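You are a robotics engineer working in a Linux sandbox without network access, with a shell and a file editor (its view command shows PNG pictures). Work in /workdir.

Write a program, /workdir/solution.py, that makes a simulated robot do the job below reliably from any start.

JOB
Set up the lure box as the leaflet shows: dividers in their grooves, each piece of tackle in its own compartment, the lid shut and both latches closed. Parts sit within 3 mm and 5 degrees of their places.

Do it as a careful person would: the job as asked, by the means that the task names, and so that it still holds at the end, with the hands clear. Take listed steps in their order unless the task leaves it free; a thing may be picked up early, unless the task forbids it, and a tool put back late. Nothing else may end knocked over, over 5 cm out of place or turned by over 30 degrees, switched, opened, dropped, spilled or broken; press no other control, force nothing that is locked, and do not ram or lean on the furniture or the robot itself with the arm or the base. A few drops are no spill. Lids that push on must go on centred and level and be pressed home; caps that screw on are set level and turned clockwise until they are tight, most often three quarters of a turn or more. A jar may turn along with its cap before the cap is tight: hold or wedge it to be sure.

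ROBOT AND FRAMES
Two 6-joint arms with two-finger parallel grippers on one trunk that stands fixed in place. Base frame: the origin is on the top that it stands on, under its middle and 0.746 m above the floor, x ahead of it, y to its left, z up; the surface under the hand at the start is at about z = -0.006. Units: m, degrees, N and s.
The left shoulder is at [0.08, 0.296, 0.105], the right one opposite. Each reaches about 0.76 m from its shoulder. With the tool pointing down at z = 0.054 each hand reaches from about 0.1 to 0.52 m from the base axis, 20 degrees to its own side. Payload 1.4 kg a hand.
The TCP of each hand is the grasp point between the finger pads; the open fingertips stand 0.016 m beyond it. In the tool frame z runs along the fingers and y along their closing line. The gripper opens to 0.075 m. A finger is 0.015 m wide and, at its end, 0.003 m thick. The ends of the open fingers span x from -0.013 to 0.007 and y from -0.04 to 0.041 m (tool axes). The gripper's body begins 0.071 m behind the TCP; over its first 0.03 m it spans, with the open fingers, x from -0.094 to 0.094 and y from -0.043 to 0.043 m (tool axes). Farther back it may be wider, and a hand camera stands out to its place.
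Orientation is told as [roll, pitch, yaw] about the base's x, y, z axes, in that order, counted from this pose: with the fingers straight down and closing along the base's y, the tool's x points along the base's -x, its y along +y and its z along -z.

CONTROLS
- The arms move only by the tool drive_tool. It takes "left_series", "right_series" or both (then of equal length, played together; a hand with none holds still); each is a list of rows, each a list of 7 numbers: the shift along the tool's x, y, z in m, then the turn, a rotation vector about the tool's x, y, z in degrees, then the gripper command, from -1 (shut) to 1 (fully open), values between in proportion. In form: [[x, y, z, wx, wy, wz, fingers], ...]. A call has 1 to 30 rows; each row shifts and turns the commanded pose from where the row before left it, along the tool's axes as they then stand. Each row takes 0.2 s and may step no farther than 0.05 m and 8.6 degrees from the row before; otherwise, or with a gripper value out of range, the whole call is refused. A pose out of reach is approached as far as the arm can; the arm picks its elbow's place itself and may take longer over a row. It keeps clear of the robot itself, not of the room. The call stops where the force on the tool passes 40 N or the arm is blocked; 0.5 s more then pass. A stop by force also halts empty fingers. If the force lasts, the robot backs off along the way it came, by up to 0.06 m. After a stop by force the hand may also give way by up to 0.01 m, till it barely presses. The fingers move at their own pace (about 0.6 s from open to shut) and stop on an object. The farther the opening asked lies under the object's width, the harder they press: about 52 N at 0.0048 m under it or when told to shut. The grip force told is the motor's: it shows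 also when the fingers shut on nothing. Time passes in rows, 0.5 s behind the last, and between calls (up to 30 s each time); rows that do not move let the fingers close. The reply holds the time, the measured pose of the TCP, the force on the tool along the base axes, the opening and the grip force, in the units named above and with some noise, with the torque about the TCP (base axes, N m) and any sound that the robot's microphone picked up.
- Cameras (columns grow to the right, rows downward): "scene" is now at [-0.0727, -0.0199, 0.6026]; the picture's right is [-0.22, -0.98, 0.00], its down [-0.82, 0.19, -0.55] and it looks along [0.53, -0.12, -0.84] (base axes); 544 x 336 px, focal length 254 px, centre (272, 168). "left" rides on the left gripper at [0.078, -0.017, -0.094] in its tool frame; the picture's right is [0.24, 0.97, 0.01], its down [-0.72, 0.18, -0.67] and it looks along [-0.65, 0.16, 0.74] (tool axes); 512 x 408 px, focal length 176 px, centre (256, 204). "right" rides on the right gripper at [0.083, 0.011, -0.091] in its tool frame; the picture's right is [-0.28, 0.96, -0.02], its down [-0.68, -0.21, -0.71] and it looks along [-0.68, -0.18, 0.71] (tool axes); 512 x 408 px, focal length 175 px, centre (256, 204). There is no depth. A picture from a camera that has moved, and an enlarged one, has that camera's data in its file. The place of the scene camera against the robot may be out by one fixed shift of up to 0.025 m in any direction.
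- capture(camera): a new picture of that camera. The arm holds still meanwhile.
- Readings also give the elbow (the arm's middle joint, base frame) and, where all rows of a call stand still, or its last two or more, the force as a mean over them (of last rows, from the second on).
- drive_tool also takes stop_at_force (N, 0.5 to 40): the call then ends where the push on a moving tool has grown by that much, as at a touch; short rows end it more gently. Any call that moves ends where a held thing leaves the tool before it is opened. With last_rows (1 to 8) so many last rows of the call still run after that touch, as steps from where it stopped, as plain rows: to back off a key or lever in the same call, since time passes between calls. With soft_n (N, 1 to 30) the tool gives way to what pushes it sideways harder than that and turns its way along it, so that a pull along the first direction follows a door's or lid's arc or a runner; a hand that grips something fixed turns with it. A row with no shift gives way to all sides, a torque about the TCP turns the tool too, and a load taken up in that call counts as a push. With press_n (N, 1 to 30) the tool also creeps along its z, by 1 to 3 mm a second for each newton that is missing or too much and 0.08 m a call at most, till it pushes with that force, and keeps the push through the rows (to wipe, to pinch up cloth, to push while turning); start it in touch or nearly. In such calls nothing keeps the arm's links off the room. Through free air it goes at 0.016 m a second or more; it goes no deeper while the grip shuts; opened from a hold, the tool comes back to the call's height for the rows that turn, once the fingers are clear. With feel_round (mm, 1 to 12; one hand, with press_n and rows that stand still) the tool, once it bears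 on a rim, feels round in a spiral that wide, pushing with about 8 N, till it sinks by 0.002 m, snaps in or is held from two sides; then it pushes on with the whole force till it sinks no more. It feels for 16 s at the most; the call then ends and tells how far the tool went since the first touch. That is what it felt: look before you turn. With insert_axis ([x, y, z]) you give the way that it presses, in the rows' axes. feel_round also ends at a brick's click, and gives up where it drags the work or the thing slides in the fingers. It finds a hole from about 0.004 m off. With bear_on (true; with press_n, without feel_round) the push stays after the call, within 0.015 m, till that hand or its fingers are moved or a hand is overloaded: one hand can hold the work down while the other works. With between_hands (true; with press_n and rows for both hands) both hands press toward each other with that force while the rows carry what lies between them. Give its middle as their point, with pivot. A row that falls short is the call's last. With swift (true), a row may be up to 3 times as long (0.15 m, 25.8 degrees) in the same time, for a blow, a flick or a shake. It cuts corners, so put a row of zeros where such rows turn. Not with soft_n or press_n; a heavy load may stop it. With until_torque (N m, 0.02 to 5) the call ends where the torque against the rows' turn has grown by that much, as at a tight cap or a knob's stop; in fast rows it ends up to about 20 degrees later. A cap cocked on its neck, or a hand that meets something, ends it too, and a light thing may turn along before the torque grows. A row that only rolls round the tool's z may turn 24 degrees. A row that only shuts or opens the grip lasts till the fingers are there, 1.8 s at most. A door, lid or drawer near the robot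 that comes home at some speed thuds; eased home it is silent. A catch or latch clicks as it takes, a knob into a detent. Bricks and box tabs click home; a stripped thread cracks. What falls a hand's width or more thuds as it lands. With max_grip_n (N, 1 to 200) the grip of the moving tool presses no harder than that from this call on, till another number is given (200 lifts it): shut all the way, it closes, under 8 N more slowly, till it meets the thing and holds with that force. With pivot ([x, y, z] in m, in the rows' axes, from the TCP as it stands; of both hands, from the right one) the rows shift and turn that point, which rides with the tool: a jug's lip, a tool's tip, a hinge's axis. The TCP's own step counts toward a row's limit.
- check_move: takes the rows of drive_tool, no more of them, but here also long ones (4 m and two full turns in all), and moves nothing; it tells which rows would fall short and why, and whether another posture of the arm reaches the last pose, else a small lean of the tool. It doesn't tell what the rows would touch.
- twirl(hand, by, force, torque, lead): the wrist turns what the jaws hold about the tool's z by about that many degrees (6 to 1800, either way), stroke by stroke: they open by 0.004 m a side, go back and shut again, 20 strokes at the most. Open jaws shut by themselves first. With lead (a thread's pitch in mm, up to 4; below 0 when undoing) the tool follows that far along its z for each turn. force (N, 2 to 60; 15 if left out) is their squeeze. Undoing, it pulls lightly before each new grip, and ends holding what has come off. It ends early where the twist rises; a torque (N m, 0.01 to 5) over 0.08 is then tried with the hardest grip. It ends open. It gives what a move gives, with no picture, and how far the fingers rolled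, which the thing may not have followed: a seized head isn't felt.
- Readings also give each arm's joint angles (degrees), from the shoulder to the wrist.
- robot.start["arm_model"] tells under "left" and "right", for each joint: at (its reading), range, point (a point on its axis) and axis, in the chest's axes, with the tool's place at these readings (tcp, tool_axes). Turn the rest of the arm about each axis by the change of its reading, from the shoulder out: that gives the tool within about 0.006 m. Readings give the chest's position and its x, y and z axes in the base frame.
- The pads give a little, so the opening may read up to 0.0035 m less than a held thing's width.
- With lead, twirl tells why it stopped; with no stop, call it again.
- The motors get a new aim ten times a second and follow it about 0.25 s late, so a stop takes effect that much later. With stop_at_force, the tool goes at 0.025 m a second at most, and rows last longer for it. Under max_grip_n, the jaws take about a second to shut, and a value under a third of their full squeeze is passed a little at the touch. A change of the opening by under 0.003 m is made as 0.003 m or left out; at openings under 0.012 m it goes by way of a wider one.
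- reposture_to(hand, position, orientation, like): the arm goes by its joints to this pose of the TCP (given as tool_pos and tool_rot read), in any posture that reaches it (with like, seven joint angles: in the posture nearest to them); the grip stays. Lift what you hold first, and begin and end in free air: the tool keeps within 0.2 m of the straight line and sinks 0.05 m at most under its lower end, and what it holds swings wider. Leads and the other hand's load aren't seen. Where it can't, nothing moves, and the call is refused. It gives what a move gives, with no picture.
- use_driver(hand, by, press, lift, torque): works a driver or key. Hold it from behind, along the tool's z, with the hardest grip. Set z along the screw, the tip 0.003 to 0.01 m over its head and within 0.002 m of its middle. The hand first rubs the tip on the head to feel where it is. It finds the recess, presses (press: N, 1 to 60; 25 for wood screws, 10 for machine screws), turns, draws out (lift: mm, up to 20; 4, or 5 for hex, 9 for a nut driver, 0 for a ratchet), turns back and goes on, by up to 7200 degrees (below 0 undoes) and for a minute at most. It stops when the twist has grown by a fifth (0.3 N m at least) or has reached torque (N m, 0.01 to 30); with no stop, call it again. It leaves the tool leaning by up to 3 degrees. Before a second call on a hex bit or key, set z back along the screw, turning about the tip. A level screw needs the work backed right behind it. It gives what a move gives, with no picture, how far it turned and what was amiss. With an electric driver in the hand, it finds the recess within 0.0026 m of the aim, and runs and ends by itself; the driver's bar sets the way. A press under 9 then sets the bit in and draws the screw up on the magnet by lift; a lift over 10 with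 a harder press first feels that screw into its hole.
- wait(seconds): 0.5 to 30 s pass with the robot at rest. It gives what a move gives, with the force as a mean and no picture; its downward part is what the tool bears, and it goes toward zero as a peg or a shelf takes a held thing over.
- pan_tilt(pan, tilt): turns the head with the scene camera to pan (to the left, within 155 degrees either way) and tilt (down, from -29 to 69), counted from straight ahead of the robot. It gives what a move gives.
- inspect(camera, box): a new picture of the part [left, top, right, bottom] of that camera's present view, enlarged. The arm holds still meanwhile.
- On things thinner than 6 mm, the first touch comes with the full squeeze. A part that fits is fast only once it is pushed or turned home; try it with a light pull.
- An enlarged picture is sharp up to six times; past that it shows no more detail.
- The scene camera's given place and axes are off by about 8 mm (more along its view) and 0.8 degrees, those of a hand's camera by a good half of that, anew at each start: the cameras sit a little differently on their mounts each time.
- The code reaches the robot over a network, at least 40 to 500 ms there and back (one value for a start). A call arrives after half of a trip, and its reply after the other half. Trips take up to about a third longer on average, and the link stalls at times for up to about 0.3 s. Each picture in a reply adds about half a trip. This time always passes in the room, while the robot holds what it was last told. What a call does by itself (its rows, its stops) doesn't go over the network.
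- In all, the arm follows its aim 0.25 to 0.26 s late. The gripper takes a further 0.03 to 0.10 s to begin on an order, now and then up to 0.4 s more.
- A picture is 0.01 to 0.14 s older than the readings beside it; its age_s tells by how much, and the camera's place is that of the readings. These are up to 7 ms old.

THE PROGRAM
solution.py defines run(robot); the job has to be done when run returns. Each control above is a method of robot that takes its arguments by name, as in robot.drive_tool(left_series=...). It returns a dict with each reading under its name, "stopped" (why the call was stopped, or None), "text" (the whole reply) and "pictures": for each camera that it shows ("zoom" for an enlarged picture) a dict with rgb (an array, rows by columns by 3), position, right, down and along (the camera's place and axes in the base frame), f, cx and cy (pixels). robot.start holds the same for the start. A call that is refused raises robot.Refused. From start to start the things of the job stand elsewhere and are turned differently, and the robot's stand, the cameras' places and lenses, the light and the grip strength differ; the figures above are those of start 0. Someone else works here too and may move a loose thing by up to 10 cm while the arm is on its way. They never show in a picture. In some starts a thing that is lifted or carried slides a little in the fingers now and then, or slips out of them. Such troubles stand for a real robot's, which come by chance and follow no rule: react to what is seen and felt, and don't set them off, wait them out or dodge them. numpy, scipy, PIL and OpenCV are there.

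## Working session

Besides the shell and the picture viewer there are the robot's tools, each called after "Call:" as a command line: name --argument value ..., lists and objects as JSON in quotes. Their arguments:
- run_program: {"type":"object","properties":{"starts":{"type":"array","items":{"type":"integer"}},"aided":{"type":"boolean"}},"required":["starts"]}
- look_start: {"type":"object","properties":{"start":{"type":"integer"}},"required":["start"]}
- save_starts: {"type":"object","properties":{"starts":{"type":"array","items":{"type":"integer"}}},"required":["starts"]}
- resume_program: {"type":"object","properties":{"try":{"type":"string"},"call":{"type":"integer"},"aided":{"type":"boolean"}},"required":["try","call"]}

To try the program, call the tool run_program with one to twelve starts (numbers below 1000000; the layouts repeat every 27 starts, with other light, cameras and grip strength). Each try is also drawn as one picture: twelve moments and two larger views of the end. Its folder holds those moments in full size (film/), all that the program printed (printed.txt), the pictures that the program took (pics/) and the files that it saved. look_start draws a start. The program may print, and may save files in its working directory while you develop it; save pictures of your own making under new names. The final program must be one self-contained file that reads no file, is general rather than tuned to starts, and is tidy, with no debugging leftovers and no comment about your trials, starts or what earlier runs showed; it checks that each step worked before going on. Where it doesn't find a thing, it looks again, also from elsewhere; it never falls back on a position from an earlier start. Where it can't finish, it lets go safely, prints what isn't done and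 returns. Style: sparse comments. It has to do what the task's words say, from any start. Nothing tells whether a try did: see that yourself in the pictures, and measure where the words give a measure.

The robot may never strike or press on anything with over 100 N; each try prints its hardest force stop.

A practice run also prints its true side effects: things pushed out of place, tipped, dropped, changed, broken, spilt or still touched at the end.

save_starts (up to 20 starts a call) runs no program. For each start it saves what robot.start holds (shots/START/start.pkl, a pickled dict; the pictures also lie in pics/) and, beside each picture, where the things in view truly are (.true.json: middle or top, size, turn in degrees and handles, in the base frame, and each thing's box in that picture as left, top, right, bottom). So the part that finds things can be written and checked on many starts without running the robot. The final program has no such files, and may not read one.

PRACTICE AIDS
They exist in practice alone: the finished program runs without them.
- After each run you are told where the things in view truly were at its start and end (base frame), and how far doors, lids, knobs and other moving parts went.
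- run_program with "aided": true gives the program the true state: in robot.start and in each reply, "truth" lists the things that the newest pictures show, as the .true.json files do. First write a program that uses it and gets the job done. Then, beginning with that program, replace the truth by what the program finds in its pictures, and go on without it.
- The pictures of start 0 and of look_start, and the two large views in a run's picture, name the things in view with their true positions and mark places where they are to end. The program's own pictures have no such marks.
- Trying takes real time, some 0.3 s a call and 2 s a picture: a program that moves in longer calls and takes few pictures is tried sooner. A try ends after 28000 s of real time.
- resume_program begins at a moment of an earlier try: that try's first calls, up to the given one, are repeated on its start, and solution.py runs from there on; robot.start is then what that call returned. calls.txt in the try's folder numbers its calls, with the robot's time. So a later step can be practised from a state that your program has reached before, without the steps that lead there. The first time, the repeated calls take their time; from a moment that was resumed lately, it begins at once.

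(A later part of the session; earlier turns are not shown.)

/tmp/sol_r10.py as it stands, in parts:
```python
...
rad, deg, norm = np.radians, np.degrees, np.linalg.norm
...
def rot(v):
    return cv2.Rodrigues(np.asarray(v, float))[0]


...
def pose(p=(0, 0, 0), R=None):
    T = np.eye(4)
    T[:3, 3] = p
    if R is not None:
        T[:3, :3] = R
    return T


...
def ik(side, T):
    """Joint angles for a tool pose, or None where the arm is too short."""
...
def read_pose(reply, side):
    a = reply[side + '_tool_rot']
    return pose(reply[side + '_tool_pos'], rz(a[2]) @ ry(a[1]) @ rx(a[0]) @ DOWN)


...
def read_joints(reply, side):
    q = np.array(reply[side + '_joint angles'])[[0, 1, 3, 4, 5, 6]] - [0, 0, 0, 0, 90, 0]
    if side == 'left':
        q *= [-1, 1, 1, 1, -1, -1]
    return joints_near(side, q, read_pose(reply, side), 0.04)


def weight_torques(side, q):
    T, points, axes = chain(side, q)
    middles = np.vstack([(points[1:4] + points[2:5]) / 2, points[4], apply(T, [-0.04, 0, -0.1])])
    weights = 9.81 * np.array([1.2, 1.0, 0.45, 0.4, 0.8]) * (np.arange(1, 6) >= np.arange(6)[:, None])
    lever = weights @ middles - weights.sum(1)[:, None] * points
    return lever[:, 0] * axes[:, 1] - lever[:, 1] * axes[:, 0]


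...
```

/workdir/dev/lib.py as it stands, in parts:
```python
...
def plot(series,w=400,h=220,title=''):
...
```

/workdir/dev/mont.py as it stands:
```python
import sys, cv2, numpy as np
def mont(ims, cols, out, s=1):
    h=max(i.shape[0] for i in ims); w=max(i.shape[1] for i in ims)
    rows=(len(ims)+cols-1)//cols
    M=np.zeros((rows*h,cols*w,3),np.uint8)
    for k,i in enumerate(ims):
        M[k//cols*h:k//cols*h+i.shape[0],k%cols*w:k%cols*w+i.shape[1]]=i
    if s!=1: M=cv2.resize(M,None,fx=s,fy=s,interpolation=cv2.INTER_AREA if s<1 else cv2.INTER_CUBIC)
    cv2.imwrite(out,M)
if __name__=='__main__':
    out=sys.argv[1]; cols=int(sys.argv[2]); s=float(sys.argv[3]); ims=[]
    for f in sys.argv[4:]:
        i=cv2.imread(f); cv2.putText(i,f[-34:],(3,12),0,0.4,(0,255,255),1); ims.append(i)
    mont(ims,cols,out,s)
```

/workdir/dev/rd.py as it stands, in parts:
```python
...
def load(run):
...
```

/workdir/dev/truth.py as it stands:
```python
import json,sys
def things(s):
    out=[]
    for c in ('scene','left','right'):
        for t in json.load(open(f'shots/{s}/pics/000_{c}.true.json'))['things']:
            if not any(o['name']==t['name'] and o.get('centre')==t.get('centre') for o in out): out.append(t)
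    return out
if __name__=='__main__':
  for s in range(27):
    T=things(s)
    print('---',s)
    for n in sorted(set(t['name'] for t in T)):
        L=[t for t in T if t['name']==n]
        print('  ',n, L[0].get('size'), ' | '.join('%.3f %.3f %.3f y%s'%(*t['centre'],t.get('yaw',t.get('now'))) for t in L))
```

```bash
cd /workdir; cat dev/p3_lines.py dev/p5_find.py
```

```text
# ---------------------------------------------------------------- straight edges

class Band:
    """Parallel straight edges that are searched for together.

    Each edge is (start, end, side, polarity): side points to where the picture is lighter,
    and polarity is how much an edge of the opposite sense still counts.
    """

    def __init__(self, *edges, blocks=(), weight=1.0, noise=0.00015):
        self.edges, self.blocks, self.weight, self.noise = edges, blocks, weight, noise

    def candidates(self, view, M, reach):
        """The band's two visible ends, their picture normal, and the best (score, end offsets in pixels)."""
        a, b = self.edges[0][:2]
        t = np.linspace(0, 1, int(np.clip(norm(np.subtract(b, a)) / 0.001, 20, 110)))[:, None]
        P = [np.array(e[0]) + t * np.subtract(e[1], e[0]) for e in self.edges]
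        C = [apply(M, p) for p in P]
        seen = (C[0][:, 2] > 0.02) & ~behind(P[0], inv(M)[:3, 3], self.blocks)
        for c in C:
            seen &= view.shows(view.pixels(c), 3)
        if seen.sum() < 8:
            return None
        uv, depth = view.pixels(C[0][seen]), C[0][seen, 2]
        length = norm(uv[-1] - uv[0])
        if length < 12:
            return None
        along = (uv[-1] - uv[0]) / length
        normal, s = np.array([along[1], -along[0]]), (uv - uv[0]) @ along / length
        scale = view.f / np.median(depth)
        far = max(1.5, reach * scale)
        step = min(0.5, far / 10)
        n, pad = int(far / step), int(2 / step)
        offsets = np.arange(-n - pad, n + pad + 1) * step
        score = 0
        for c, (_, _, side, polarity) in zip(C, self.edges):
            here = view.pixels(c[seen])
            sense = np.sign((view.pixels(c[seen][0] + 1e-4 * M[:3, :3] @ side) - here[0]) @ normal)
            line = here[:, None] + offsets[:, None] * normal
            rise = sample(view.logs, line + 0.7 * normal) - sample(view.logs, line - 0.7 * normal)
            rise = ndimage.uniform_filter1d(rise, 5, axis=0, mode='nearest') * sense
            light = rise.mean(2)
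            g = np.hypot(np.where(light > 0, light, polarity * light), polarity * 2 * rise.std(2))
            top = ndimage.maximum_filter1d(g, 2 * pad + 1, axis=1) + 1e-6
            score = score + (g / top) ** 2 * top / (top + 0.06) * view.shows(line)
        ends = np.arange(-n, n + 1, 1 + n // 40)
        grid = np.stack(np.meshgrid(ends, ends, indexing='ij'), -1).astype(np.float32)
        votes = sum(cv2.remap(row[None].astype(np.float32), grid @ np.float32([1 - k, k]) + np.float32(n + pad),
                              grid[..., 0] * 0, cv2.INTER_LINEAR) for row, k in zip(score, s))
        peaks = np.argwhere(votes == ndimage.maximum_filter(votes, 5))
        peaks = peaks[np.argsort(-votes[tuple(peaks.T)])[:4]]
        worth = self.weight * 2.5 * np.sqrt(length * len(s) / (np.ptp(np.flatnonzero(seen)) + 1))
        found = [(votes[tuple(p)] / len(s), ends[p] * step) for p in peaks]
        noise = np.hypot(0.2, self.noise * view.f / depth[[0, -1]])
        return P[0][seen][[0, -1]], normal, noise, worth, found


def fit_bands(sights, sigma, reach, x=None):
    """Fits parameters with the prior sigma (or a covariance) so that bands lie on their edges.

    A sight is (view, place, bands): place(x) is the model's pose in the camera, bands(eye) its edges.
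    Returns x, its covariance and the mean strength of the edges (0 to 1).
    """
    prior = np.diag(np.square(sigma)) if np.ndim(sigma) == 1 else sigma
    x, cov, quality = np.zeros(len(prior)) if x is None else x, prior, 0.0
    for far in (reach, max(0.001, reach / 4), 0.0007):
        beam, most = [(0.0, 0.0, -x, prior)], 1e-6
        for view, place, bands in sights:
            M, nearby = place(x), [place(x + d) for d in np.eye(len(x)) * 1e-6]
            for band in bands(inv(M)[:3, 3]):
                result = band.candidates(view, M, far)
                if result is None:
                    continue
                ends, normal, noise, worth, found = result
                J = np.array([(view.pixels(apply(N, ends)) - view.pixels(apply(M, ends))) @ normal for N in nearby]).T / 1e-6
                most += worth * len(band.edges)
                grown = [(cost - 0.2 * worth * len(band.edges), got, dx, C) for cost, got, dx, C in beam]
                for cost, got, dx, C in beam:
                    S = np.linalg.inv(J @ C @ J.T + np.diag(noise ** 2))
                    K = C @ J.T @ S
                    for score, offset in found:
                        miss = offset - J @ dx
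                        grown.append((cost + miss @ S @ miss / 2 - worth * score, got + worth * score,
                                      dx + K @ miss, C - K @ J @ C))
                beam = sorted(grown, key=lambda h: h[0])[:24]
        x, cov, quality = x + beam[0][2], beam[0][3], beam[0][1] / most
    return x, cov, quality


def block_edge(lo, hi, axis, sb, sc, eye, bevel, trim=0.003):
    """One rounded edge of a block as the eye sees it: start, end, outward direction, and which faces show."""
    b, c = (axis + 1) % 3, (axis + 2) % 3
    start, out = np.array(lo, float), np.zeros(3)
    start[b], start[c] = (hi if sb > 0 else lo)[b] - sb * bevel, (hi if sc > 0 else lo)[c] - sc * bevel
    faces = (eye[b] - start[b]) * sb > 0, (eye[c] - start[c]) * sc > 0
    out[[b, c]] = (eye[c] - start[c], start[b] - eye[b]) if faces[0] != faces[1] else (sb, sc)
    out = unit(out) * np.sign(out[b] * sb + out[c] * sc)
    start += bevel * out
    end = start.copy()
    start[axis], end[axis] = lo[axis] + trim, hi[axis] - trim
    return start, end, out, faces


def top_edge(lo, hi, axis, side, eye, bevel, trim=0.003):
    """A block's top edge along x or y: start, end, outward direction, and whether the side face shows."""
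    start, end, out, faces = block_edge(lo, hi, axis, *((side, 1) if axis == 0 else (1, side)), eye, bevel, trim)
    return start, end, (side * np.eye(3)[1 - axis] if faces[axis] else out), faces[axis]


BOX = np.array([0.135, 0.085, 0.045])
WALL, FLOOR, PITCH, ROW = 0.003, 0.003, 0.044, 0.04175
SIDES = ((0, -1), (1, -1), (1, 1), (0, 1))


def box_bands(eye):
    lo, hi = BOX * [-1, -1, 0], BOX
    bands = []
    for axis, side in SIDES:
        a, b = lo.copy(), hi.copy()
        (a if side > 0 else b)[1 - axis] = side * (BOX[1 - axis] - WALL)
        *outer, out, faced = top_edge(a, b, axis, side, eye, 0.0008)
        *inner, into, _ = top_edge(a, b, axis, -side, eye, 0.0008)
        bands.append(Band((*inner, -into, 0.3), (*outer, -out if faced else out, 0.4)))
    middle = [top_edge(lo * [1, 0, 1] - [0, WALL / 2, 0], hi * [1, 0, 1] + [0, WALL / 2, 0], 0, s, eye, 0.0008, 0.005)
              for s in (-1, 1)]
    bands.insert(1, Band(*[(a, b, -out, 0.3) for a, b, out, _ in middle]))
    return bands + foot_bands(eye)


def foot_bands(eye):
    edges = [block_edge(BOX * [-1, -1, 0], BOX, axis, *((side, -1) if axis == 0 else (-1, side)), eye, 0.0005)
             for axis, side in SIDES if eye[1 - axis] * side > BOX[1 - axis] + 0.1 * eye[2]]
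    return [Band((a, b, out, 0.2), noise=0.0005) for a, b, out, _ in edges]


LID_TOP, LID_STRIP = 0.0485, 0.004


def shut_box_bands(eye):
    """The pale strip round the shut lid, and the box's foot."""
    lo, hi = BOX * [-1, -1, 1], np.array([*BOX[:2], LID_TOP])
    bands = []
    for axis, side in SIDES:
        a, b = lo.copy(), hi.copy()
        (a if side > 0 else b)[1 - axis] = side * (BOX[1 - axis] - LID_STRIP)
        *outer, out, faced = top_edge(a, b, axis, side, eye, 0.0003)
        *inner, into, _ = top_edge(a, b, axis, -side, eye, 0.0003)
        bands.append(Band((*inner, -into, 0.1), (*outer, -out, 0.5), noise=0.0004))
    return bands + foot_bands(eye)

# ---------------------------------------------------------------- colours

HUES = {'red': (3, 11), 'orange': (29, 13), 'yellow': (51, 9), 'blue': (218, 17), 'purple': (268, 20), 'pink': (332, 15)}


def ramp(x, a, b):
    return np.clip((x - a) / (b - a), 0, 1)


def table_colour(view):
    """The colour of the table top: that of the lighter, plain and pale parts of the picture."""
    rgb, grey = view.rgb[::3, ::3], cv2.blur(view.grey, (3, 3))[::3, ::3]
    uv = np.dstack(np.meshgrid(np.arange(0, view.size[0], 3), np.arange(0, view.size[1], 3)))
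    plain = ndimage.maximum_filter(grey, 3) < 1.12 * ndimage.minimum_filter(grey, 3) + 3
    good = plain & (view.hidden[::3, ::3] == 0) & (rgb.min(2) > 0.6 * rgb.max(2)) & (view.rays(uv)[..., 2] < -0.4)
    good = good if good.sum() > 30 else np.ones_like(good)
    return np.median(rgb[good & (grey >= 0.65 * np.percentile(grey[good], 90))], axis=0) + 1


def layer(view, name):
    """How much each pixel has the named colour or look, mostly from 0 to 1. The table counts as white."""
    if name not in view.layers:
        view.layers[name] = np.float32(new_layer(view, name))
    return view.layers[name]


def new_layer(view, name):
    if name == 'hsv':
        return cv2.cvtColor(np.float32((cv2.GaussianBlur(view.rgb, (0, 0), 0.7) + 3) / view.white), cv2.COLOR_RGB2HSV)
    hue, saturation, light = cv2.split(layer(view, 'hsv'))

    def near(middle, width):
        return ramp(np.abs(wrap(hue - middle)), 1.4 * width, 0.7 * width)

    if name in HUES:
        return near(*HUES[name]) * ramp(saturation, *((0.15, 0.4) if 180 < HUES[name][0] < 300 else (0.28, 0.55))) * ramp(light, 0.12, 0.3)
    if name == 'green':
        return near(155, 35) * ramp(saturation, 0.07, 0.14) * ramp(saturation, 0.55, 0.4) * ramp(light, 0.95, 0.7)
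    if name == 'olive':
        return near(80, 28) * ramp(saturation, 0.2, 0.35)
    if name == 'wood':
        return near(30, 18) * ramp(saturation, 0.1, 0.2) * ramp(saturation, 0.65, 0.52)
    if name == 'pale':
        return ramp(saturation, 0.25, 0.16) * ramp(light, 0.35, 0.5)
    if name == 'light':
        return np.log(np.clip(light, 0.2, 2))
    if name == 'busy':
        rough = cv2.morphologyEx(cv2.GaussianBlur(layer(view, 'light'), (0, 0), view.f / 600), cv2.MORPH_GRADIENT,
                                 np.ones((int(view.f / 120) * 2 + 1,) * 2))
        return ramp(rough, 0.12, 0.25)
    if name == 'plain':
        return layer(view, 'pale') * (1 - layer(view, 'busy'))
    if name == 'slats':
        return layer(view, 'busy') * np.maximum(layer(view, 'pale'), layer(view, 'wood'))
    if name == 'ridge':
        ridge = layer(view, 'light') - cv2.GaussianBlur(layer(view, 'light'), (0, 0), view.f / 250)
        return np.tanh(8 * ridge) - layer(view, 'wood')
    raise KeyError(name)


# ---------------------------------------------------------------- searching with marks

def lattice(xs, ys, zs):
    return np.stack(np.meshgrid(xs, ys, zs, indexing='ij'), -1).reshape(-1, 3).astype(float)


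def ring(radius, z, n=12):
    a = np.arange(n) * 2 * np.pi / n
    return np.c_[radius * np.cos(a), radius * np.sin(a), np.full(n, z)]


def gather(views, name, P, unseen=0.0):
    """A layer's mean value at points of the scene over the views that show them."""
    total, count = np.zeros(P.shape[:-1]), np.zeros(P.shape[:-1])
    for view in views:
        uv = np.clip(view.project(P), -9, 9999)
        seen = view.shows(uv)
        total += sample(layer(view, name), uv) * seen
        count += seen
    return np.where(count > 0, total / np.maximum(count, 1), unseen)


def seeds(views, name, z, allowed, most=500):
    """Points at the height z where the views have this look."""
    P = np.vstack([view.on_level(np.argwhere((layer(view, name) > 0.5) & (view.hidden == 0))[:, ::-1], z) for view in views])
    P = P[allowed(P)]
    for cell in (0.003, 0.006, 0.012, 0.024, 0.048):
        P = P[np.unique(np.round(P[:, :2] / cell) @ [1, 1e4], return_index=True)[1]]
        if len(P) <= most:
            break
    return P


def spot(views, score, starts, z, turns, size, anchor=(0, 0), spread=0.01):
    """The pose on the table z that scores best, and its score.

    score(read) rates many poses at once; read(layer, points, unseen) gives the layer at points of the thing.
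    The search begins with the thing's anchor at each of the starts, in so many turns.
    """
    rng = np.random.default_rng(0)

    def placed(X, points):
        c, s = np.cos(X[:, 2:]), np.sin(X[:, 2:])
        x, y = points[:, 0] - anchor[0], points[:, 1] - anchor[1]
        return np.dstack([X[:, :1] + c * x - s * y, X[:, 1:2] + s * x + c * y, 0 * c + z + points[:, 2]])

    if not len(starts):
        return None, -1.0
    X = np.repeat(np.asarray(starts, float), turns, axis=0)
    X[:, 2] = (np.arange(len(X)) + np.repeat(rng.random(len(starts)), turns)) * 2 * np.pi / turns * (turns > 1)
    step = np.array([spread, spread, min(np.pi / turns, 2 * spread / size) * (turns > 1)])
    for keep in (60, 40, 25, 15, 10, 6, 4, 3, 1):
        values = score(lambda name, points, unseen=0.0: gather(views, name, placed(X, points), unseen))
        best = X[np.argsort(-values)[:keep]]
        X = np.vstack([best, best[np.arange(360) % len(best)] + rng.normal(size=(360, 3)) * step])
        step *= 0.68
    return pose(placed(best, np.zeros((1, 3)))[0, 0], rz(deg(best[0, 2]))), values.max()


def box_score(read):
    """A dark green oblong with two orange latches at its front."""
    inside = lattice(np.linspace(-0.128, 0.128, 7), np.linspace(-0.078, 0.078, 5), [0.003, 0.043])
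    outside = np.vstack([lattice([-0.16, 0.16], [-0.06, 0, 0.06], [0.02]), lattice([-0.12, -0.04, 0.04, 0.12], [-0.11, 0.11], [0.02])])
    latches = lattice([-0.085, -0.065, 0.065, 0.085], [-0.098, -0.11], [0.028])
    return read('green', inside, 0.35).mean(1) - 0.6 * read('green', outside, 0.1).mean(1) + 0.4 * read('orange', latches, 0.3).mean(1)


def wall_score(read):
    along = np.linspace(-0.8, 0.8, 40)
    return (read('olive', lattice(along, [0.012, 0.05], [0])) * read('pale', lattice(along, [-0.012, -0.05], [0]))).mean(1)


LEAFLET = pose(R=rx(-31.3))
LEAFLET_SIZE = (0.218, 0.302)
LEAFLET_PANELS = np.array([[-106, 51, 50, 29, 100], [103, 49, 52, 33, 100], [-160, 207, 22, 14, 100], [48, 210, 50, 24, 55],
                           [-56, 141, 43, 25, 45], [49, 141, 43, 25, 40], [-160, 118, 22, 13, 50], [-57, 207, 22, 13, 50],
                           [152, 208, 22, 13, 50], [-65, 287, 142, 9, 50]]) / 1000


def leaflet_score(read):
    """The likeness to a white card with the leaflet's dark panels."""
    P = lattice(np.linspace(-0.228, 0.228, 24), [0], np.linspace(0.007, 0.311, 17))
    x, z, wide, high, dark = LEAFLET_PANELS.T
    shade = ((abs(P[:, :1] - x) < wide) & (abs(P[:, 2:] - z) < high)) @ dark + 0.04 * (abs(P[:, ::2]) > LEAFLET_SIZE).any(1)
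    light = read('light', apply(LEAFLET, P), np.nan)
    seen = np.isfinite(light)
    count = seen.sum(1, keepdims=True) + 1e-6
    light = (np.nan_to_num(light) - np.nansum(light, 1, keepdims=True) / count) * seen
    return -unit(light) @ unit(shade - shade.mean())


RACK = np.array([0.1, 0.03, 0.018])
SLOTS = (np.arange(6) - 2.5) * 0.034
DIVIDER = np.array([0.0015, 0.0395, 0.039])
SLOT_FLOOR = 0.006


def rack_score(read):
    """A patch of pale slats and wood on the plain table."""
    inside = lattice(np.linspace(-0.09, 0.09, 10), [-0.03, -0.01, 0.01, 0.03], [0.015, 0.04])
    outside = np.vstack([lattice([-0.15, 0.15], [-0.03, 0, 0.03], [0.02]), lattice(SLOTS, [-0.075, 0.075], [0.02])])
    return (read('slats', inside, 0.3).mean(1) + 0.6 * read('plain', outside, 0.6).mean(1) +
            np.minimum(read('wood', inside).mean(1), 0.15) - 0.6)


def slots_score(read):
    """The light top edges of six dividers."""
    top = SLOT_FLOOR + DIVIDER[2]
    edges = read('ridge', lattice(SLOTS, np.linspace(-0.034, 0.034, 7), [top - 0.001]))
    beyond = read('ridge', lattice(SLOTS, [-0.046, 0.046], [top - 0.001]))
    ends, past = (read('wood', lattice([-x, x], [-0.02, 0, 0.02], [RACK[2]]), 0.3) for x in (0.094, 0.125))
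    return edges.mean(1) - 0.3 * beyond.mean(1) + 0.5 * (ends - past).mean(1) + rack_score(read)


def round_score(colour, radius, z):
    def score(read):
        inside = np.vstack([ring(0.8 * radius, z), ring(0.4 * radius, z, 5)])
        around_it = ring(1.5 * radius + 0.004, z, 16)
        return (read(colour, inside, 0.3).mean(1) - 3 * read(colour, around_it).mean(1) -
                0.4 * (1 - read('pale', ring(radius + 0.028, 0.01), 0.8).mean(1)))
    return score


def bait_score(colour):
    def score(read):
        flanks = np.vstack([lattice([-0.02, -0.007, 0.007, 0.02], [-0.02, 0.02], [0.009]), lattice([-0.041, 0.041], [0], [0.009])])
        bare = 0.4 * (1 - read('pale', flanks * [1.4, 1.7, 1], 0.8).mean(1))
        if colour != 'white':
            body = np.vstack([lattice(np.linspace(-0.028, 0.028, 9), [0], [0.01]), lattice([-0.012, 0, 0.012], [-0.006, 0.006], [0.01])])
            return read(colour, body, 0.3).mean(1) - 1.5 * read(colour, flanks).mean(1) - bare
        head = read('red', lattice([-0.026, -0.021], [-0.004, 0, 0.004], [0.01]), 0.2).mean(1)
        along = np.linspace(-0.011, 0.021, 5)
        body, sides = lattice(along, [-0.002, 0.002], [0.012]), lattice(along, [-0.013, 0.013], [0.006])
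        relief = np.clip(read('light', body) - read('light', sides), -0.3, 0.3).mean(1)
        return head * (0.3 + 0.4 * read('pale', body, 0.5).mean(1) + 1.5 * relief) - 2 * read('red', np.vstack([flanks, sides])).mean(1) - bare
    return score
```

```bash
cd /workdir; grep -v ' go \| box \| down ' runs/028_start108/out.txt | sed -n '/== stow the red/,$p' | cut -c1-210 | head -90
```

```text
309 403 == stow the red bobber
309 403 plan red bobber 14.000 11.558 14.069
312 410 sight 0.515
312 410 take red bobber 13.550 right (-15, 0, 0) 13.550 moved [ 5.3  1.5 -0.5  0.   0.   0. ] est-truth [ 3.9 -1.2 -0.5] yaw 0.0 tilt 0
317 418 gripped None 0.003 29.800 [-5.0, 1.7, 0.6]
324 426 held 0.369 [ 2.2 -0.3  1.6  0.   0.   0. ] est-truth [ 0.6 -2.6 -0.7] yaw 0.0 tilt 0
328 430 hover 0.000
335 441 set [-0.51   0.461  0.649]
339 444 seat red bobber 0.609 [-0.7  1.1 -0.   0.   0.   0. ] est-truth [ 0.9 -3.2 -1. ] yaw 0.0 tilt 0
339 444 == stow the split shot tub
339 444 plan split shot tub 13.792 13.550 16.260
342 449 sight 0.551
342 449 take split shot tub 13.550 right (-15, 0, 0) 13.550 moved [-0.9  0.3 -1.4  0.   0.   0. ] est-truth [ 0.8  0.  -1.6] yaw 0.0 tilt 0
347 456 gripped None 0.003 30.500 [2.2, -0.8, 0.8]
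354 463 held 0.728 [0.5 0.6 2.9 0.  0.  0. ] est-truth [ 0.4 -2.7  0.6] yaw 0.0 tilt 0
359 469 hover 0.001
366 479 set [-1.43   2.608  1.741]
370 483 seat split shot tub 0.670 [0.5 1.5 0.  0.  0.  0. ] est-truth [ 1.4 -2.2 -1. ] yaw 0.0 tilt 0
370 483 == stow the yellow bobber
370 483 plan yellow bobber 12.740 9.529 -inf
378 495 stopover 10.127 [ 0.28   0.26  -0.006]
382 505 sight 0.414
382 505 take yellow bobber 12.740 right (-42, 0, 0) 11.663 moved [-2.3  0.7 -1.4  0.   0.   0. ] est-truth [ 0.2  2.7 -1.6] yaw 0.0 tilt 0
386 511 gripped None 0.000 29.500 [-4.3, -0.4, 1.0]
387 514 TROUBLE there is no free way for the right arm
387 514 plan yellow bobber 12.740 9.529 -inf
387 514 stopover 10.127 [ 0.28   0.26  -0.006]
387 514 TROUBLE there is no free way for the right arm
387 514 plan yellow bobber 12.740 9.529 -inf
387 514 stopover 10.127 [ 0.28   0.26  -0.006]
387 514 TROUBLE there is no free way for the right arm
387 514 plan yellow bobber 12.740 9.529 -inf
387 514 stopover 10.127 [ 0.28   0.26  -0.006]
387 514 TROUBLE there is no free way for the right arm
387 514 plan yellow bobber 12.740 9.529 -inf
387 514 stopover 10.127 [ 0.28   0.26  -0.006]
387 514 TROUBLE there is no free way for the right arm
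387 514 plan yellow bobber 12.740 9.529 -inf
387 514 stopover 10.127 [ 0.28   0.26  -0.006]
387 514 TROUBLE there is no free way for the right arm
387 514 FAILED stow the yellow bobber there is no free way for the right arm
```

```bash
cd /workdir; grep -v ' go \| box \| down \| cal \| rack ' runs/028_start119/out.txt | sed -n '/== stow the red/,$p' | cut -c1-170 | head -150
```

```text
270 317 == stow the red bobber
328 360 TROUBLE the red bobber is not to be seen
384 408 found red bobber [ 0.194 -0.646 -0.002] 0.000 0.876 0.701
386 410 plan red bobber 14.000 13.550 16.260
389 414 sight 0.555
389 414 take red bobber 13.550 right (-15, 0, 0) 13.550 moved [-1.  -0.8 -0.2  0.   0.   0. ] est-truth [ 0.7 -1.3 -0.2] yaw 0.0 tilt 0
394 421 gripped None 0.002 29.400 [-1.3, 5.8, 0.3]
401 430 held 0.268 [ 3.6 -0.3  0.7  0.   0.   0. ] est-truth [ 2.4 -2.1 -1.3] yaw 0.0 tilt 0
403 433 hover 0.000
410 444 set [1.571 2.041 1.201]
414 447 seat red bobber 0.520 [-0.1  2.6  0.   0.   0.   0. ] est-truth [ 1.  -1.5 -1. ] yaw 0.0 tilt 0
414 447 plan red bobber 13.550 13.550 16.260
417 450 seat red bobber 0.616 [-0.5  2.7  0.   0.   0.   0. ] est-truth [ 0.6 -1.4 -1. ] yaw 0.0 tilt 0
417 450 take red bobber 13.550 right (-15, 0, 0) 13.550 moved [-0.3  0.   0.   0.   0.  -0. ] est-truth [ 0.6 -1.4 -1. ] yaw 0.0 tilt 0
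422 458 gripped None 0.002 29.400 [0.5, 1.2, 0.2]
428 460 held 0.269 [ 1.2 -0.1 -1.1  0.   0.   0. ] est-truth [ 2.7 -1.6 -1.2] yaw 0.0 tilt 1
433 465 hover 0.002
440 476 set [-0.135  0.128 -1.245]
444 479 seat red bobber 0.551 [-2.   0.6  0.   0.   0.   0. ] est-truth [ 0.9 -1.3 -1. ] yaw 0.0 tilt 0
444 479 plan red bobber 9.920 13.550 12.267
447 482 seat red bobber 0.591 [-2.3  0.6  0.   0.   0.  -0. ] est-truth [ 0.7 -1.5 -1. ] yaw 0.0 tilt 0
447 482 take red bobber 9.920 right (-15, 0, 0) 9.269 moved [-0.2  0.1  0.   0.   0.   0. ] est-truth [ 0.7 -1.5 -1. ] yaw 0.0 tilt 0
452 489 gripped None 0.001 29.400 [4.4, 2.1, 0.1]
458 492 held 0.253 [0.9 0.  1.  0.  0.  0. ] est-truth [ 0.9 -2.  -0.8] yaw 0.0 tilt 0
462 496 hover 0.001
469 507 set [1.228 2.168 0.926]
473 511 seat red bobber 0.526 [1.9 2.6 0.  0.  0.  0. ] est-truth [ 1.  -1.9 -1. ] yaw 0.0 tilt 0
473 511 plan red bobber 10.403 13.550 12.799
476 513 seat red bobber 0.569 [ 1.8  2.6 -0.   0.   0.  -0. ] est-truth [ 0.8 -1.5 -1. ] yaw 0.0 tilt 0
476 513 take red bobber 10.403 right (-15, 0, 0) 10.524 moved [-0.1  0.   0.   0.   0.  -0.2] est-truth [ 0.8 -1.5 -1. ] yaw 0.0 tilt 0
480 520 gripped None 0.001 29.400 [2.4, 2.2, 0.6]
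486 522 held 0.265 [ 2.4 -0.4  0.3  0.   0.   0. ] est-truth [ 3.  -2.2 -1.1] yaw 0.0 tilt 0
491 528 hover 0.001
498 538 set [0.889 0.467 0.649]
502 541 seat red bobber 0.516 [-1.4  1.2  0.   0.   0.   0. ] est-truth [ 0.6 -1.9 -1. ] yaw 0.0 tilt 0
502 541 plan red bobber 11.610 13.550 14.126
505 544 seat red bobber 0.611 [-1.4  1.2  0.   0.   0.   0. ] est-truth [ 0.6 -1.8 -1. ] yaw 0.0 tilt 0
505 544 take red bobber 11.610 right (-15, 0, 0) 11.517 moved [-0.4 -0.   0.   0.   0.  -0. ] est-truth [ 0.6 -1.8 -1. ] yaw 0.0 tilt 0
510 552 gripped None 0.001 29.400 [-0.3, 0.2, 1.7]
516 554 held 0.274 [0.3 0.1 1.5 0.  0.  0. ] est-truth [ 1.  -1.8 -0.9] yaw 0.0 tilt 0
521 560 hover 0.002
528 571 set [2.512 1.357 0.093]
532 575 seat red bobber 0.525 [2.5 1.6 0.  0.  0.  0. ] est-truth [ 0.5 -1.7 -1. ] yaw 0.0 tilt 0
532 575 FAILED stow the red bobber the red bobber is not to be seen
532 575 == stow the split shot tub
532 575 plan split shot tub 11.162 13.550 11.085
536 582 sight 0.644
536 582 take split shot tub 8.845 right (-15, 0, 210) 8.757 moved [-0.2  0.9 -0.1  0.   0.   0. ] est-truth [-0.3 -2.3 -0.4] yaw 0.0 tilt 0
537 582 BARRED right hand would fall short: row 3, 4, 5, 6 (row 3: the arm would meet the robot's body; short by 0.005 m and 0.0 degrees; no clear posture reaches the las
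537 582 gripped it would meet the robot inf 46.400 [3.1, -1.8, 1.7]
540 584 TROUBLE the fingers missed the split shot tub
540 584 plan split shot tub 10.890 13.550 10.625
544 586 sight 0.643
544 586 take split shot tub 8.513 right (-22, 0, 210) 8.481 moved [-0.2  0.5  0.3  0.   0.   0. ] est-truth [-0.6 -1.8 -0. ] yaw 0.0 tilt 0
545 586 BARRED right hand would fall short: row 5, 6, 7 (row 5: the arm would meet the robot's body; short by 0.008 m and 0.0 degrees; no clear posture reaches the last p
545 586 gripped it would meet the robot inf 46.400 [-4.3, 0.3, -3.0]
548 588 TROUBLE the fingers missed the split shot tub
548 588 plan split shot tub 10.841 13.550 10.320
554 596 sight 0.648
554 596 take split shot tub 8.150 right (-15, 0, 30) 8.674 moved [ 1.4 -0.3 -0.9  0.   0.   0. ] est-truth [ 0.8 -2.  -0.9] yaw 0.0 tilt 0
555 596 BARRED right hand would fall short: row 4, 5 (row 4: the arm would meet the robot's body; short by 0.007 m and 0.0 degrees; no clear posture reaches the last pose
555 596 gripped it would meet the robot inf 46.400 [2.7, -1.0, 2.5]
558 598 TROUBLE the fingers missed the split shot tub
558 598 plan split shot tub 11.363 13.550 10.507
561 600 found orange crankbait [ 0.381  0.002 -0.002] -123.966 0.663 0.196
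562 600 sight 0.662
562 600 take split shot tub 8.406 right (-22, 0, 30) 8.480 moved [0.1 0.4 0.1 0.  0.  0. ] est-truth [ 0.9 -1.6 -0.8] yaw 0.0 tilt 0
563 600 BARRED right hand would fall short: row 4, 5, 6 (row 4: the arm would meet the robot's body; short by 0.006 m and 0.0 degrees; no clear posture reaches the last p
563 600 gripped it would meet the robot inf 46.400 [1.8, 4.4, -3.7]
566 602 TROUBLE the fingers missed the split shot tub
566 602 plan split shot tub 11.431 13.550 10.387
572 610 sight 0.640
572 610 take split shot tub 8.211 right (-15, 0, 210) 7.988 moved [-1.  -1.3  0.3  0.   0.   0. ] est-truth [ 0.  -3.  -0.5] yaw 0.0 tilt 0
573 610 BARRED right hand would fall short: row 4, 5, 6 (row 4: the arm would meet the robot's body; short by 0.008 m and 0.0 degrees; no clear posture reaches the last p
573 610 gripped it would meet the robot inf 46.400 [1.0, -2.5, 2.6]
576 613 TROUBLE the fingers missed the split shot tub
576 613 plan split shot tub 11.070 13.550 10.083
580 620 sight 0.694
580 620 take split shot tub 10.087 right (-8, 0, 0) 9.921 moved [ 0.2  0.7 -0.7  0.   0.   0. ] est-truth [ 0.1 -2.3 -1.2] yaw 0.0 tilt 0
586 626 gripped None 0.001 30.500 [-0.3, 1.8, 2.9]
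594 634 held 0.664 [ 0.9  0.1 -0.8  0.   0.   0. ] est-truth [ 0.1 -2.1 -0.4] yaw 0.0 tilt 0
599 640 hover 0.000
604 647 set [0.905 0.001 2.041]
608 651 seat split shot tub 0.648 [ 1.9 -2.  -0.   0.   0.   0. ] est-truth [ 1.  -1.7 -1. ] yaw 0.0 tilt 0
608 651 FAILED stow the split shot tub the fingers missed the split shot tub
608 651 == stow the yellow bobber
608 651 plan yellow bobber 14.000 10.909 13.354
610 660 found blue crankbait [ 0.332  0.009 -0.002] -50.290 0.644 0.328
610 660 found white crankbait [ 0.287  0.075 -0.002] -115.215 0.781 0.373
611 660 sight 0.600
611 660 take yellow bobber 13.550 right (-15, 0, 0) 13.550 moved [ 1.3 -1.  -0.2  0.   0.   0. ] est-truth [ 0.8 -3.2 -0.5] yaw 0.0 tilt 0
618 668 gripped None 0.002 29.400 [0.5, 3.1, 0.4]
626 678 held 0.329 [ 3.5 -0.5 -0.1  0.   0.   0. ] est-truth [ 2.2 -2.8 -1.1] yaw 0.0 tilt 1
631 684 hover 0.003
638 694 set [2.488 1.022 2.361]
642 698 seat yellow bobber 0.608 [ 0.4  2.1 -0.   0.   0.   0. ] est-truth [ 0.7 -1.9 -1. ] yaw 0.0 tilt 0
642 698 plan yellow bobber 9.814 10.909 11.887
645 701 seat yellow bobber 0.714 [ 0.2  2.1 -0.   0.   0.   0. ] est-truth [ 0.6 -1.9 -1. ] yaw 0.0 tilt 0
645 701 take yellow bobber 9.814 right (-15, 0, 0) 10.276 moved [0.  0.  0.  0.  0.  0.1] est-truth [ 0.6 -1.9 -1. ] yaw 0.0 tilt 0
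650 708 gripped None 0.003 29.400 [6.7, 1.4, 2.0]
656 711 held 0.300 [ 2.8 -0.2  2.   0.   0.   0. ] est-truth [ 2.9 -1.8 -1.3] yaw 0.0 tilt 0
659 714 hover 0.001
666 724 set [0.098 0.064 2.015]
670 727 seat yellow bobber 0.597 [-2.5  0.6 -0.   0.   0.   0. ] est-truth [ 0.7 -1.2 -1. ] yaw 0.0 tilt 0
670 727 plan yellow bobber 8.024 10.909 9.648
673 730 seat yellow bobber 0.700 [-2.6  0.5  0.   0.   0.   0. ] est-truth [ 0.6 -1.2 -1. ] yaw 0.0 tilt 0
673 730 take yellow bobber 7.780 right (-15, 0, 0) 7.519 moved [-0.1 -0.   0.   0.   0.   0. ] est-truth [ 0.6 -1.2 -1. ] yaw 0.0 tilt 0
678 737 gripped None 0.002 29.400 [3.9, 1.0, 0.4]
684 740 held 0.334 [ 2.  -0.4  0.5  0.   0.   0. ] est-truth [ 2.8 -2.2 -1.3] yaw 0.0 tilt 0
686 742 hover 0.000
693 751 set [2.041 0.778 5.034]
697 755 seat yellow bobber 0.646 [-0.3  1.5 -0.   0.   0.   0. ] est-truth [ 0.  -1.4 -1. ] yaw 0.0 tilt 0
697 755 == stow the swivel tub
697 755 plan swivel tub 14.000 13.550 16.260
700 759 sight 0.716
700 759 take swivel tub 13.550 right (-15, 0, 0) 13.550 moved [ 1.1  0.5 -0.8  0.   0.   0. ] est-truth [ 0.5 -1.  -1.1] yaw 0.0 tilt 0
704 765 gripped None 0.001 30.500 [2.0, -0.3, 3.0]
711 772 held 0.585 [-1.8  0.4  1.8  0.   0.   0. ] est-truth [-0.6 -1.7  1. ] yaw 0.0 tilt 0
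716 777 hover 0.001
721 785 set [-0.227 -0.105  1.792]
725 789 seat swivel tub 0.681 [ 0.8 -1.1 -0.   0.   0.   0. ] est-truth [ 0.7 -1.5 -1. ] yaw 0.0 tilt 0
725 789 == stow the leader spool
725 789 plan leader spool 14.000 10.668 13.135
728 793 sight 0.441
728 793 take leader spool 14.000 right (0, 0, 0) 14.000 moved [0.5 1.  0.4 0.  0.  0. ] est-truth [-0.4 -1.   0.1] yaw 0.0 tilt 0
733 801 gripped None 0.002 55.100 [-4.1, 2.0, -0.1]
740 808 held 0.434 [-0.5 -0.7 -1.   0.   0.   0. ] est-truth [ 0.  -0.7  0.5] yaw 0.0 tilt 1
745 814 hover 0.004
752 818 held 0.424 [-0.  -0.1 -0.5  0.   0.   0. ] est-truth [-0.4 -1.2  0.7] yaw 0.0 tilt 1
757 824 hover 0.002
765 830 held 0.432 [-0.   0.   0.1  0.   0.   0. ] est-truth [-0.7 -0.9  0.1] yaw 0.0 tilt 1
770 836 hover 0.003
778 842 held 0.434 [0.1 0.3 0.3 0.  0.  0. ] est-truth [-0.2 -0.7  1.1] yaw 0.0 tilt 1
783 848 hover 0.003
790 851 held 0.434 [-0.2 -0.2 -0.2  0.   0.   0. ] est-truth [ 0.1 -1.   0.9] yaw 0.0 tilt 1
795 857 hover 0.002
804 864 held 0.439 [ 0.2 -0.   0.1  0.   0.   0. ] est-truth [-0.  -0.7  0.8] yaw 0.0 tilt 1
809 870 hover 0.001
816 874 held 0.433 [-0.2  0.1 -0.2  0.   0.   0. ] est-truth [ 0.1 -0.9  0.5] yaw 0.0 tilt 1
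821 880 hover 0.004
828 883 held 0.427 [-0.1 -0.1 -1.1  0.   0.   0. ] est-truth [-0.7 -0.7  0.6] yaw 0.0 tilt 1
833 889 hover 0.001
835 892 plan leader spool 14.000 10.672 13.139
840 892 held 0.429 [-0.5 -0.7 -1.2  0.   0.   0. ] est-truth [-0.3 -0.9  0.2] yaw 0.0 tilt 1
845 898 hover 0.003
852 901 held 0.422 [-0.1 -0.1 -1.2  0.   0.   0. ] est-truth [-0.3 -1.5 -0.1] yaw 0.0 tilt 1
857 907 hover 0.002
864 910 held 0.422 [0.  0.1 0.1 0.  0.  0. ] est-truth [-0.1 -1.1 -0.1] yaw 0.0 tilt 1
869 917 hover 0.001
877 923 held 0.431 [ 0.1 -0.   1.   0.   0.   0. ] est-truth [-0.2 -1.4  0.5] yaw 0.0 tilt 1
```

```bash
cd /workdir; sed -n '/== stow the leader/,$p' runs/028_start119/out.txt | grep  ' down \|TROUBLE\|FAILED\|==\| cal ' | cut -c1-170 | awk 'NR<14 || /TROUBLE|FAILED|==| cal /' | head -60; cat dev/rd.py; ls runs/028_start119
```

```text
725 789 == stow the leader spool
746 816 down 0.032 None [ 1.063  0.075 37.621] [9.0, 0.2, -0.2]
758 826 down 0.032 None [-0.477  0.141 35.281] [9.6, -0.2, 1.8]
759 827 down 0.012 None [ 1.042  0.294 17.894] [8.8, 1.3, 1.1]
771 838 down 0.032 None [-0.055 -0.082 35.705] [10.7, 0.6, 2.3]
772 840 down 0.012 None [ 0.458 -0.407 16.184] [10.3, 0.2, 1.7]
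784 850 down 0.032 None [-0.369 -0.232 37.372] [1.2, 0.6, -0.7]
796 859 down 0.032 None [-0.531 -0.264 33.95 ] [11.3, 0.2, 0.9]
797 860 down 0.012 None [-0.969 -0.306 15.157] [9.7, 1.3, 2.3]
798 862 down 0.003 None [-0.135 -0.224  7.722] [9.3, 0.5, 1.2]
810 872 down 0.032 None [ 0.152  2.785 39.362] [9.7, -0.8, 2.0]
822 881 down 0.032 None [ 0.78  -0.161 38.027] [9.5, 0.5, 0.9]
834 890 down 0.032 None [-0.204 -0.593 36.968] [9.3, 0.1, 2.0]
835 892 TROUBLE the leader spool does not go into its place
947 997 == stow the orange crankbait
973 1041 TROUBLE the left hand gets no good view of the box
979 1044 TROUBLE the left hand gets no good view of the box
985 1046 TROUBLE the left hand gets no good view of the box
991 1048 TROUBLE the left hand gets no good view of the box
997 1051 TROUBLE the left hand gets no good view of the box
997 1051 FAILED stow the orange crankbait the left hand gets no good view of the box
import pickle, glob, cv2, numpy as np, os
np.set_printoptions(precision=4,suppress=True,linewidth=170)
class P(dict):
    def __missing__(s,k):
        if k=='rgb': s['rgb']=cv2.imread(s['file'])[:,:,::-1].copy(); return s['rgb']
        raise KeyError(k)
def load(run):
    out=[]; d0=f'/workdir/runs/{run}'
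    files=sorted((f for f in glob.glob(d0+'/pics/*.png') if not os.path.basename(f).startswith('000_')),key=lambda f:int(os.path.basename(f).split('_')[0])); i=0
    last=None
    with open(d0+'/log.pkl','rb') as f:
        while True:
            try: n,nm,kw,d=pickle.load(f)
            except Exception: break
            if 'left_tool_pos' in d: last=d
            for c in list(d.get('pictures',{})):
                p=P(d['pictures'][c]); p['camera']=kw.get('camera',c); p['n']=n; p['reading']=last; p['kind']=c
                if nm=='start': p['file']=f'{d0}/pics/000_{c}.png'
                else: p['file']=files[i] if i<len(files) else None; i+=1
                d['pictures'][c]=p
            out.append((n,nm,kw,d))
    return out
def pics(L): return [p for n,nm,kw,d in L for p in d.get('pictures',{}).values()]
calls.txt
film
film.png
log.pkl
out.txt
pics
printed.txt
solution.py
```

```bash
cd /workdir; cat > dev/fr.py <<'EOF'
from lib import *
def moves(run,side='right'):
    """per drive call: commanded joint path, reading before, reading at reply, reading next"""
    L=[e for e in load(run) if not e[1].startswith('note')]
    cmd=read_pose(L[0][3],side); prev=read_joints(L[0][3],side); out=[]; t0=0
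    for k,(n,nm,kw,d) in enumerate(L):
        if side+'_tool_pos' not in d: continue
        q=read_joints(d,side)
        if nm=='drive_tool' and side+'_series' in kw:
            path=[ik(side,cmd)]; 
            for r in kw[side+'_series']:
                cmd=cmd@pose(r[:3],rot(rad(r[3:6]))); path.append(ik(side,cmd))
            if d['stopped']: cmd=read_pose(d,side)
            elif 'arm can' in d['text']: return out
            else: out.append(dict(n=n,path=np.array(path),before=prev,q=q,t=d['time_s'],dt=d['time_s']-t0,F=np.array(d[side+'_wrist_force']),M=np.array(d[side+'_torque']),rows=kw[side+'_series'],w=d[side+'_gripper_width']))
        prev=q; t0=d['time_s']
    return out
if __name__=='__main__':
    ims=[]
    for run in sys.argv[1:]:
        M=moves(run); print(run,len(M))
        for j in range(6):
            S=[[],[],[],[]]
            for m in M:
                d=m['q'][j]-m['before'][j]; p=m['path'][:,j]; dp=np.diff(p); dp=dp[abs(dp)>1e-3]
                if abs(d)>0.3 and len(dp) and (np.sign(dp[-4:])==np.sign(d)).all():
                    tau=weight_torques('right',m['q'])[j]
                    S[int(d>0)+2*(abs(dp[-1])>1.2)].append((tau if j in(1,2,3,4) else m['q'][j],p[-1]-m['q'][j]))
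            ims.append(plot([np.array(s).T if s else np.zeros((2,0)) for s in S],title='%s q%d'%(run,j)))
    cv2.imwrite('/tmp/a.png',np.vstack([np.hstack(ims[i:i+3]) for i in range(0,len(ims),3)]))
EOF
cd dev && python3 fr.py 028_start108 028_start119
```

```text
028_start108 237
028_start119 511
```

View /tmp/a.png

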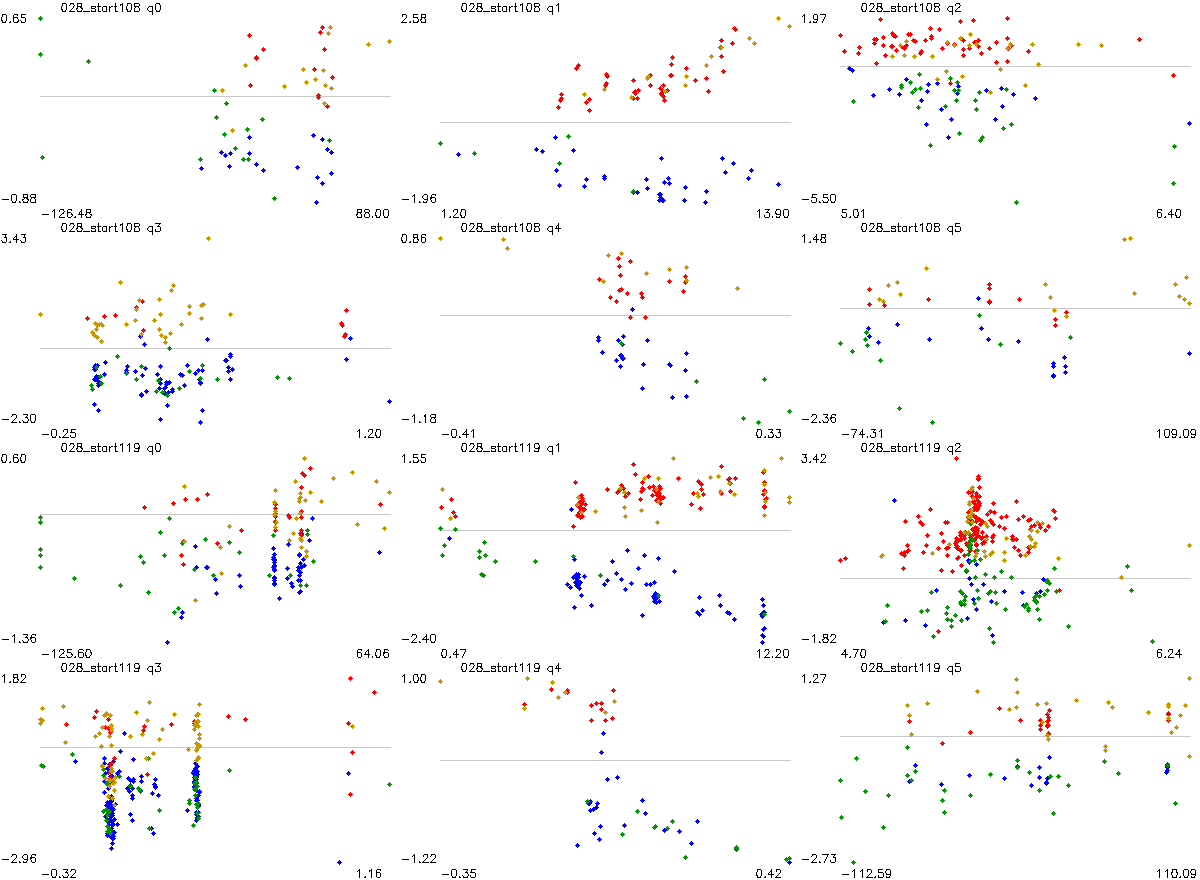

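```bash
cd /workdir/dev; sed "s/(tau if j in(1,2,3,4) else m\['q'\]\[j\],/(m['n'],/" fr.py > fr2.py; python3 fr2.py 028_start108 028_start119
```

```text
028_start108 237
028_start119 511
```

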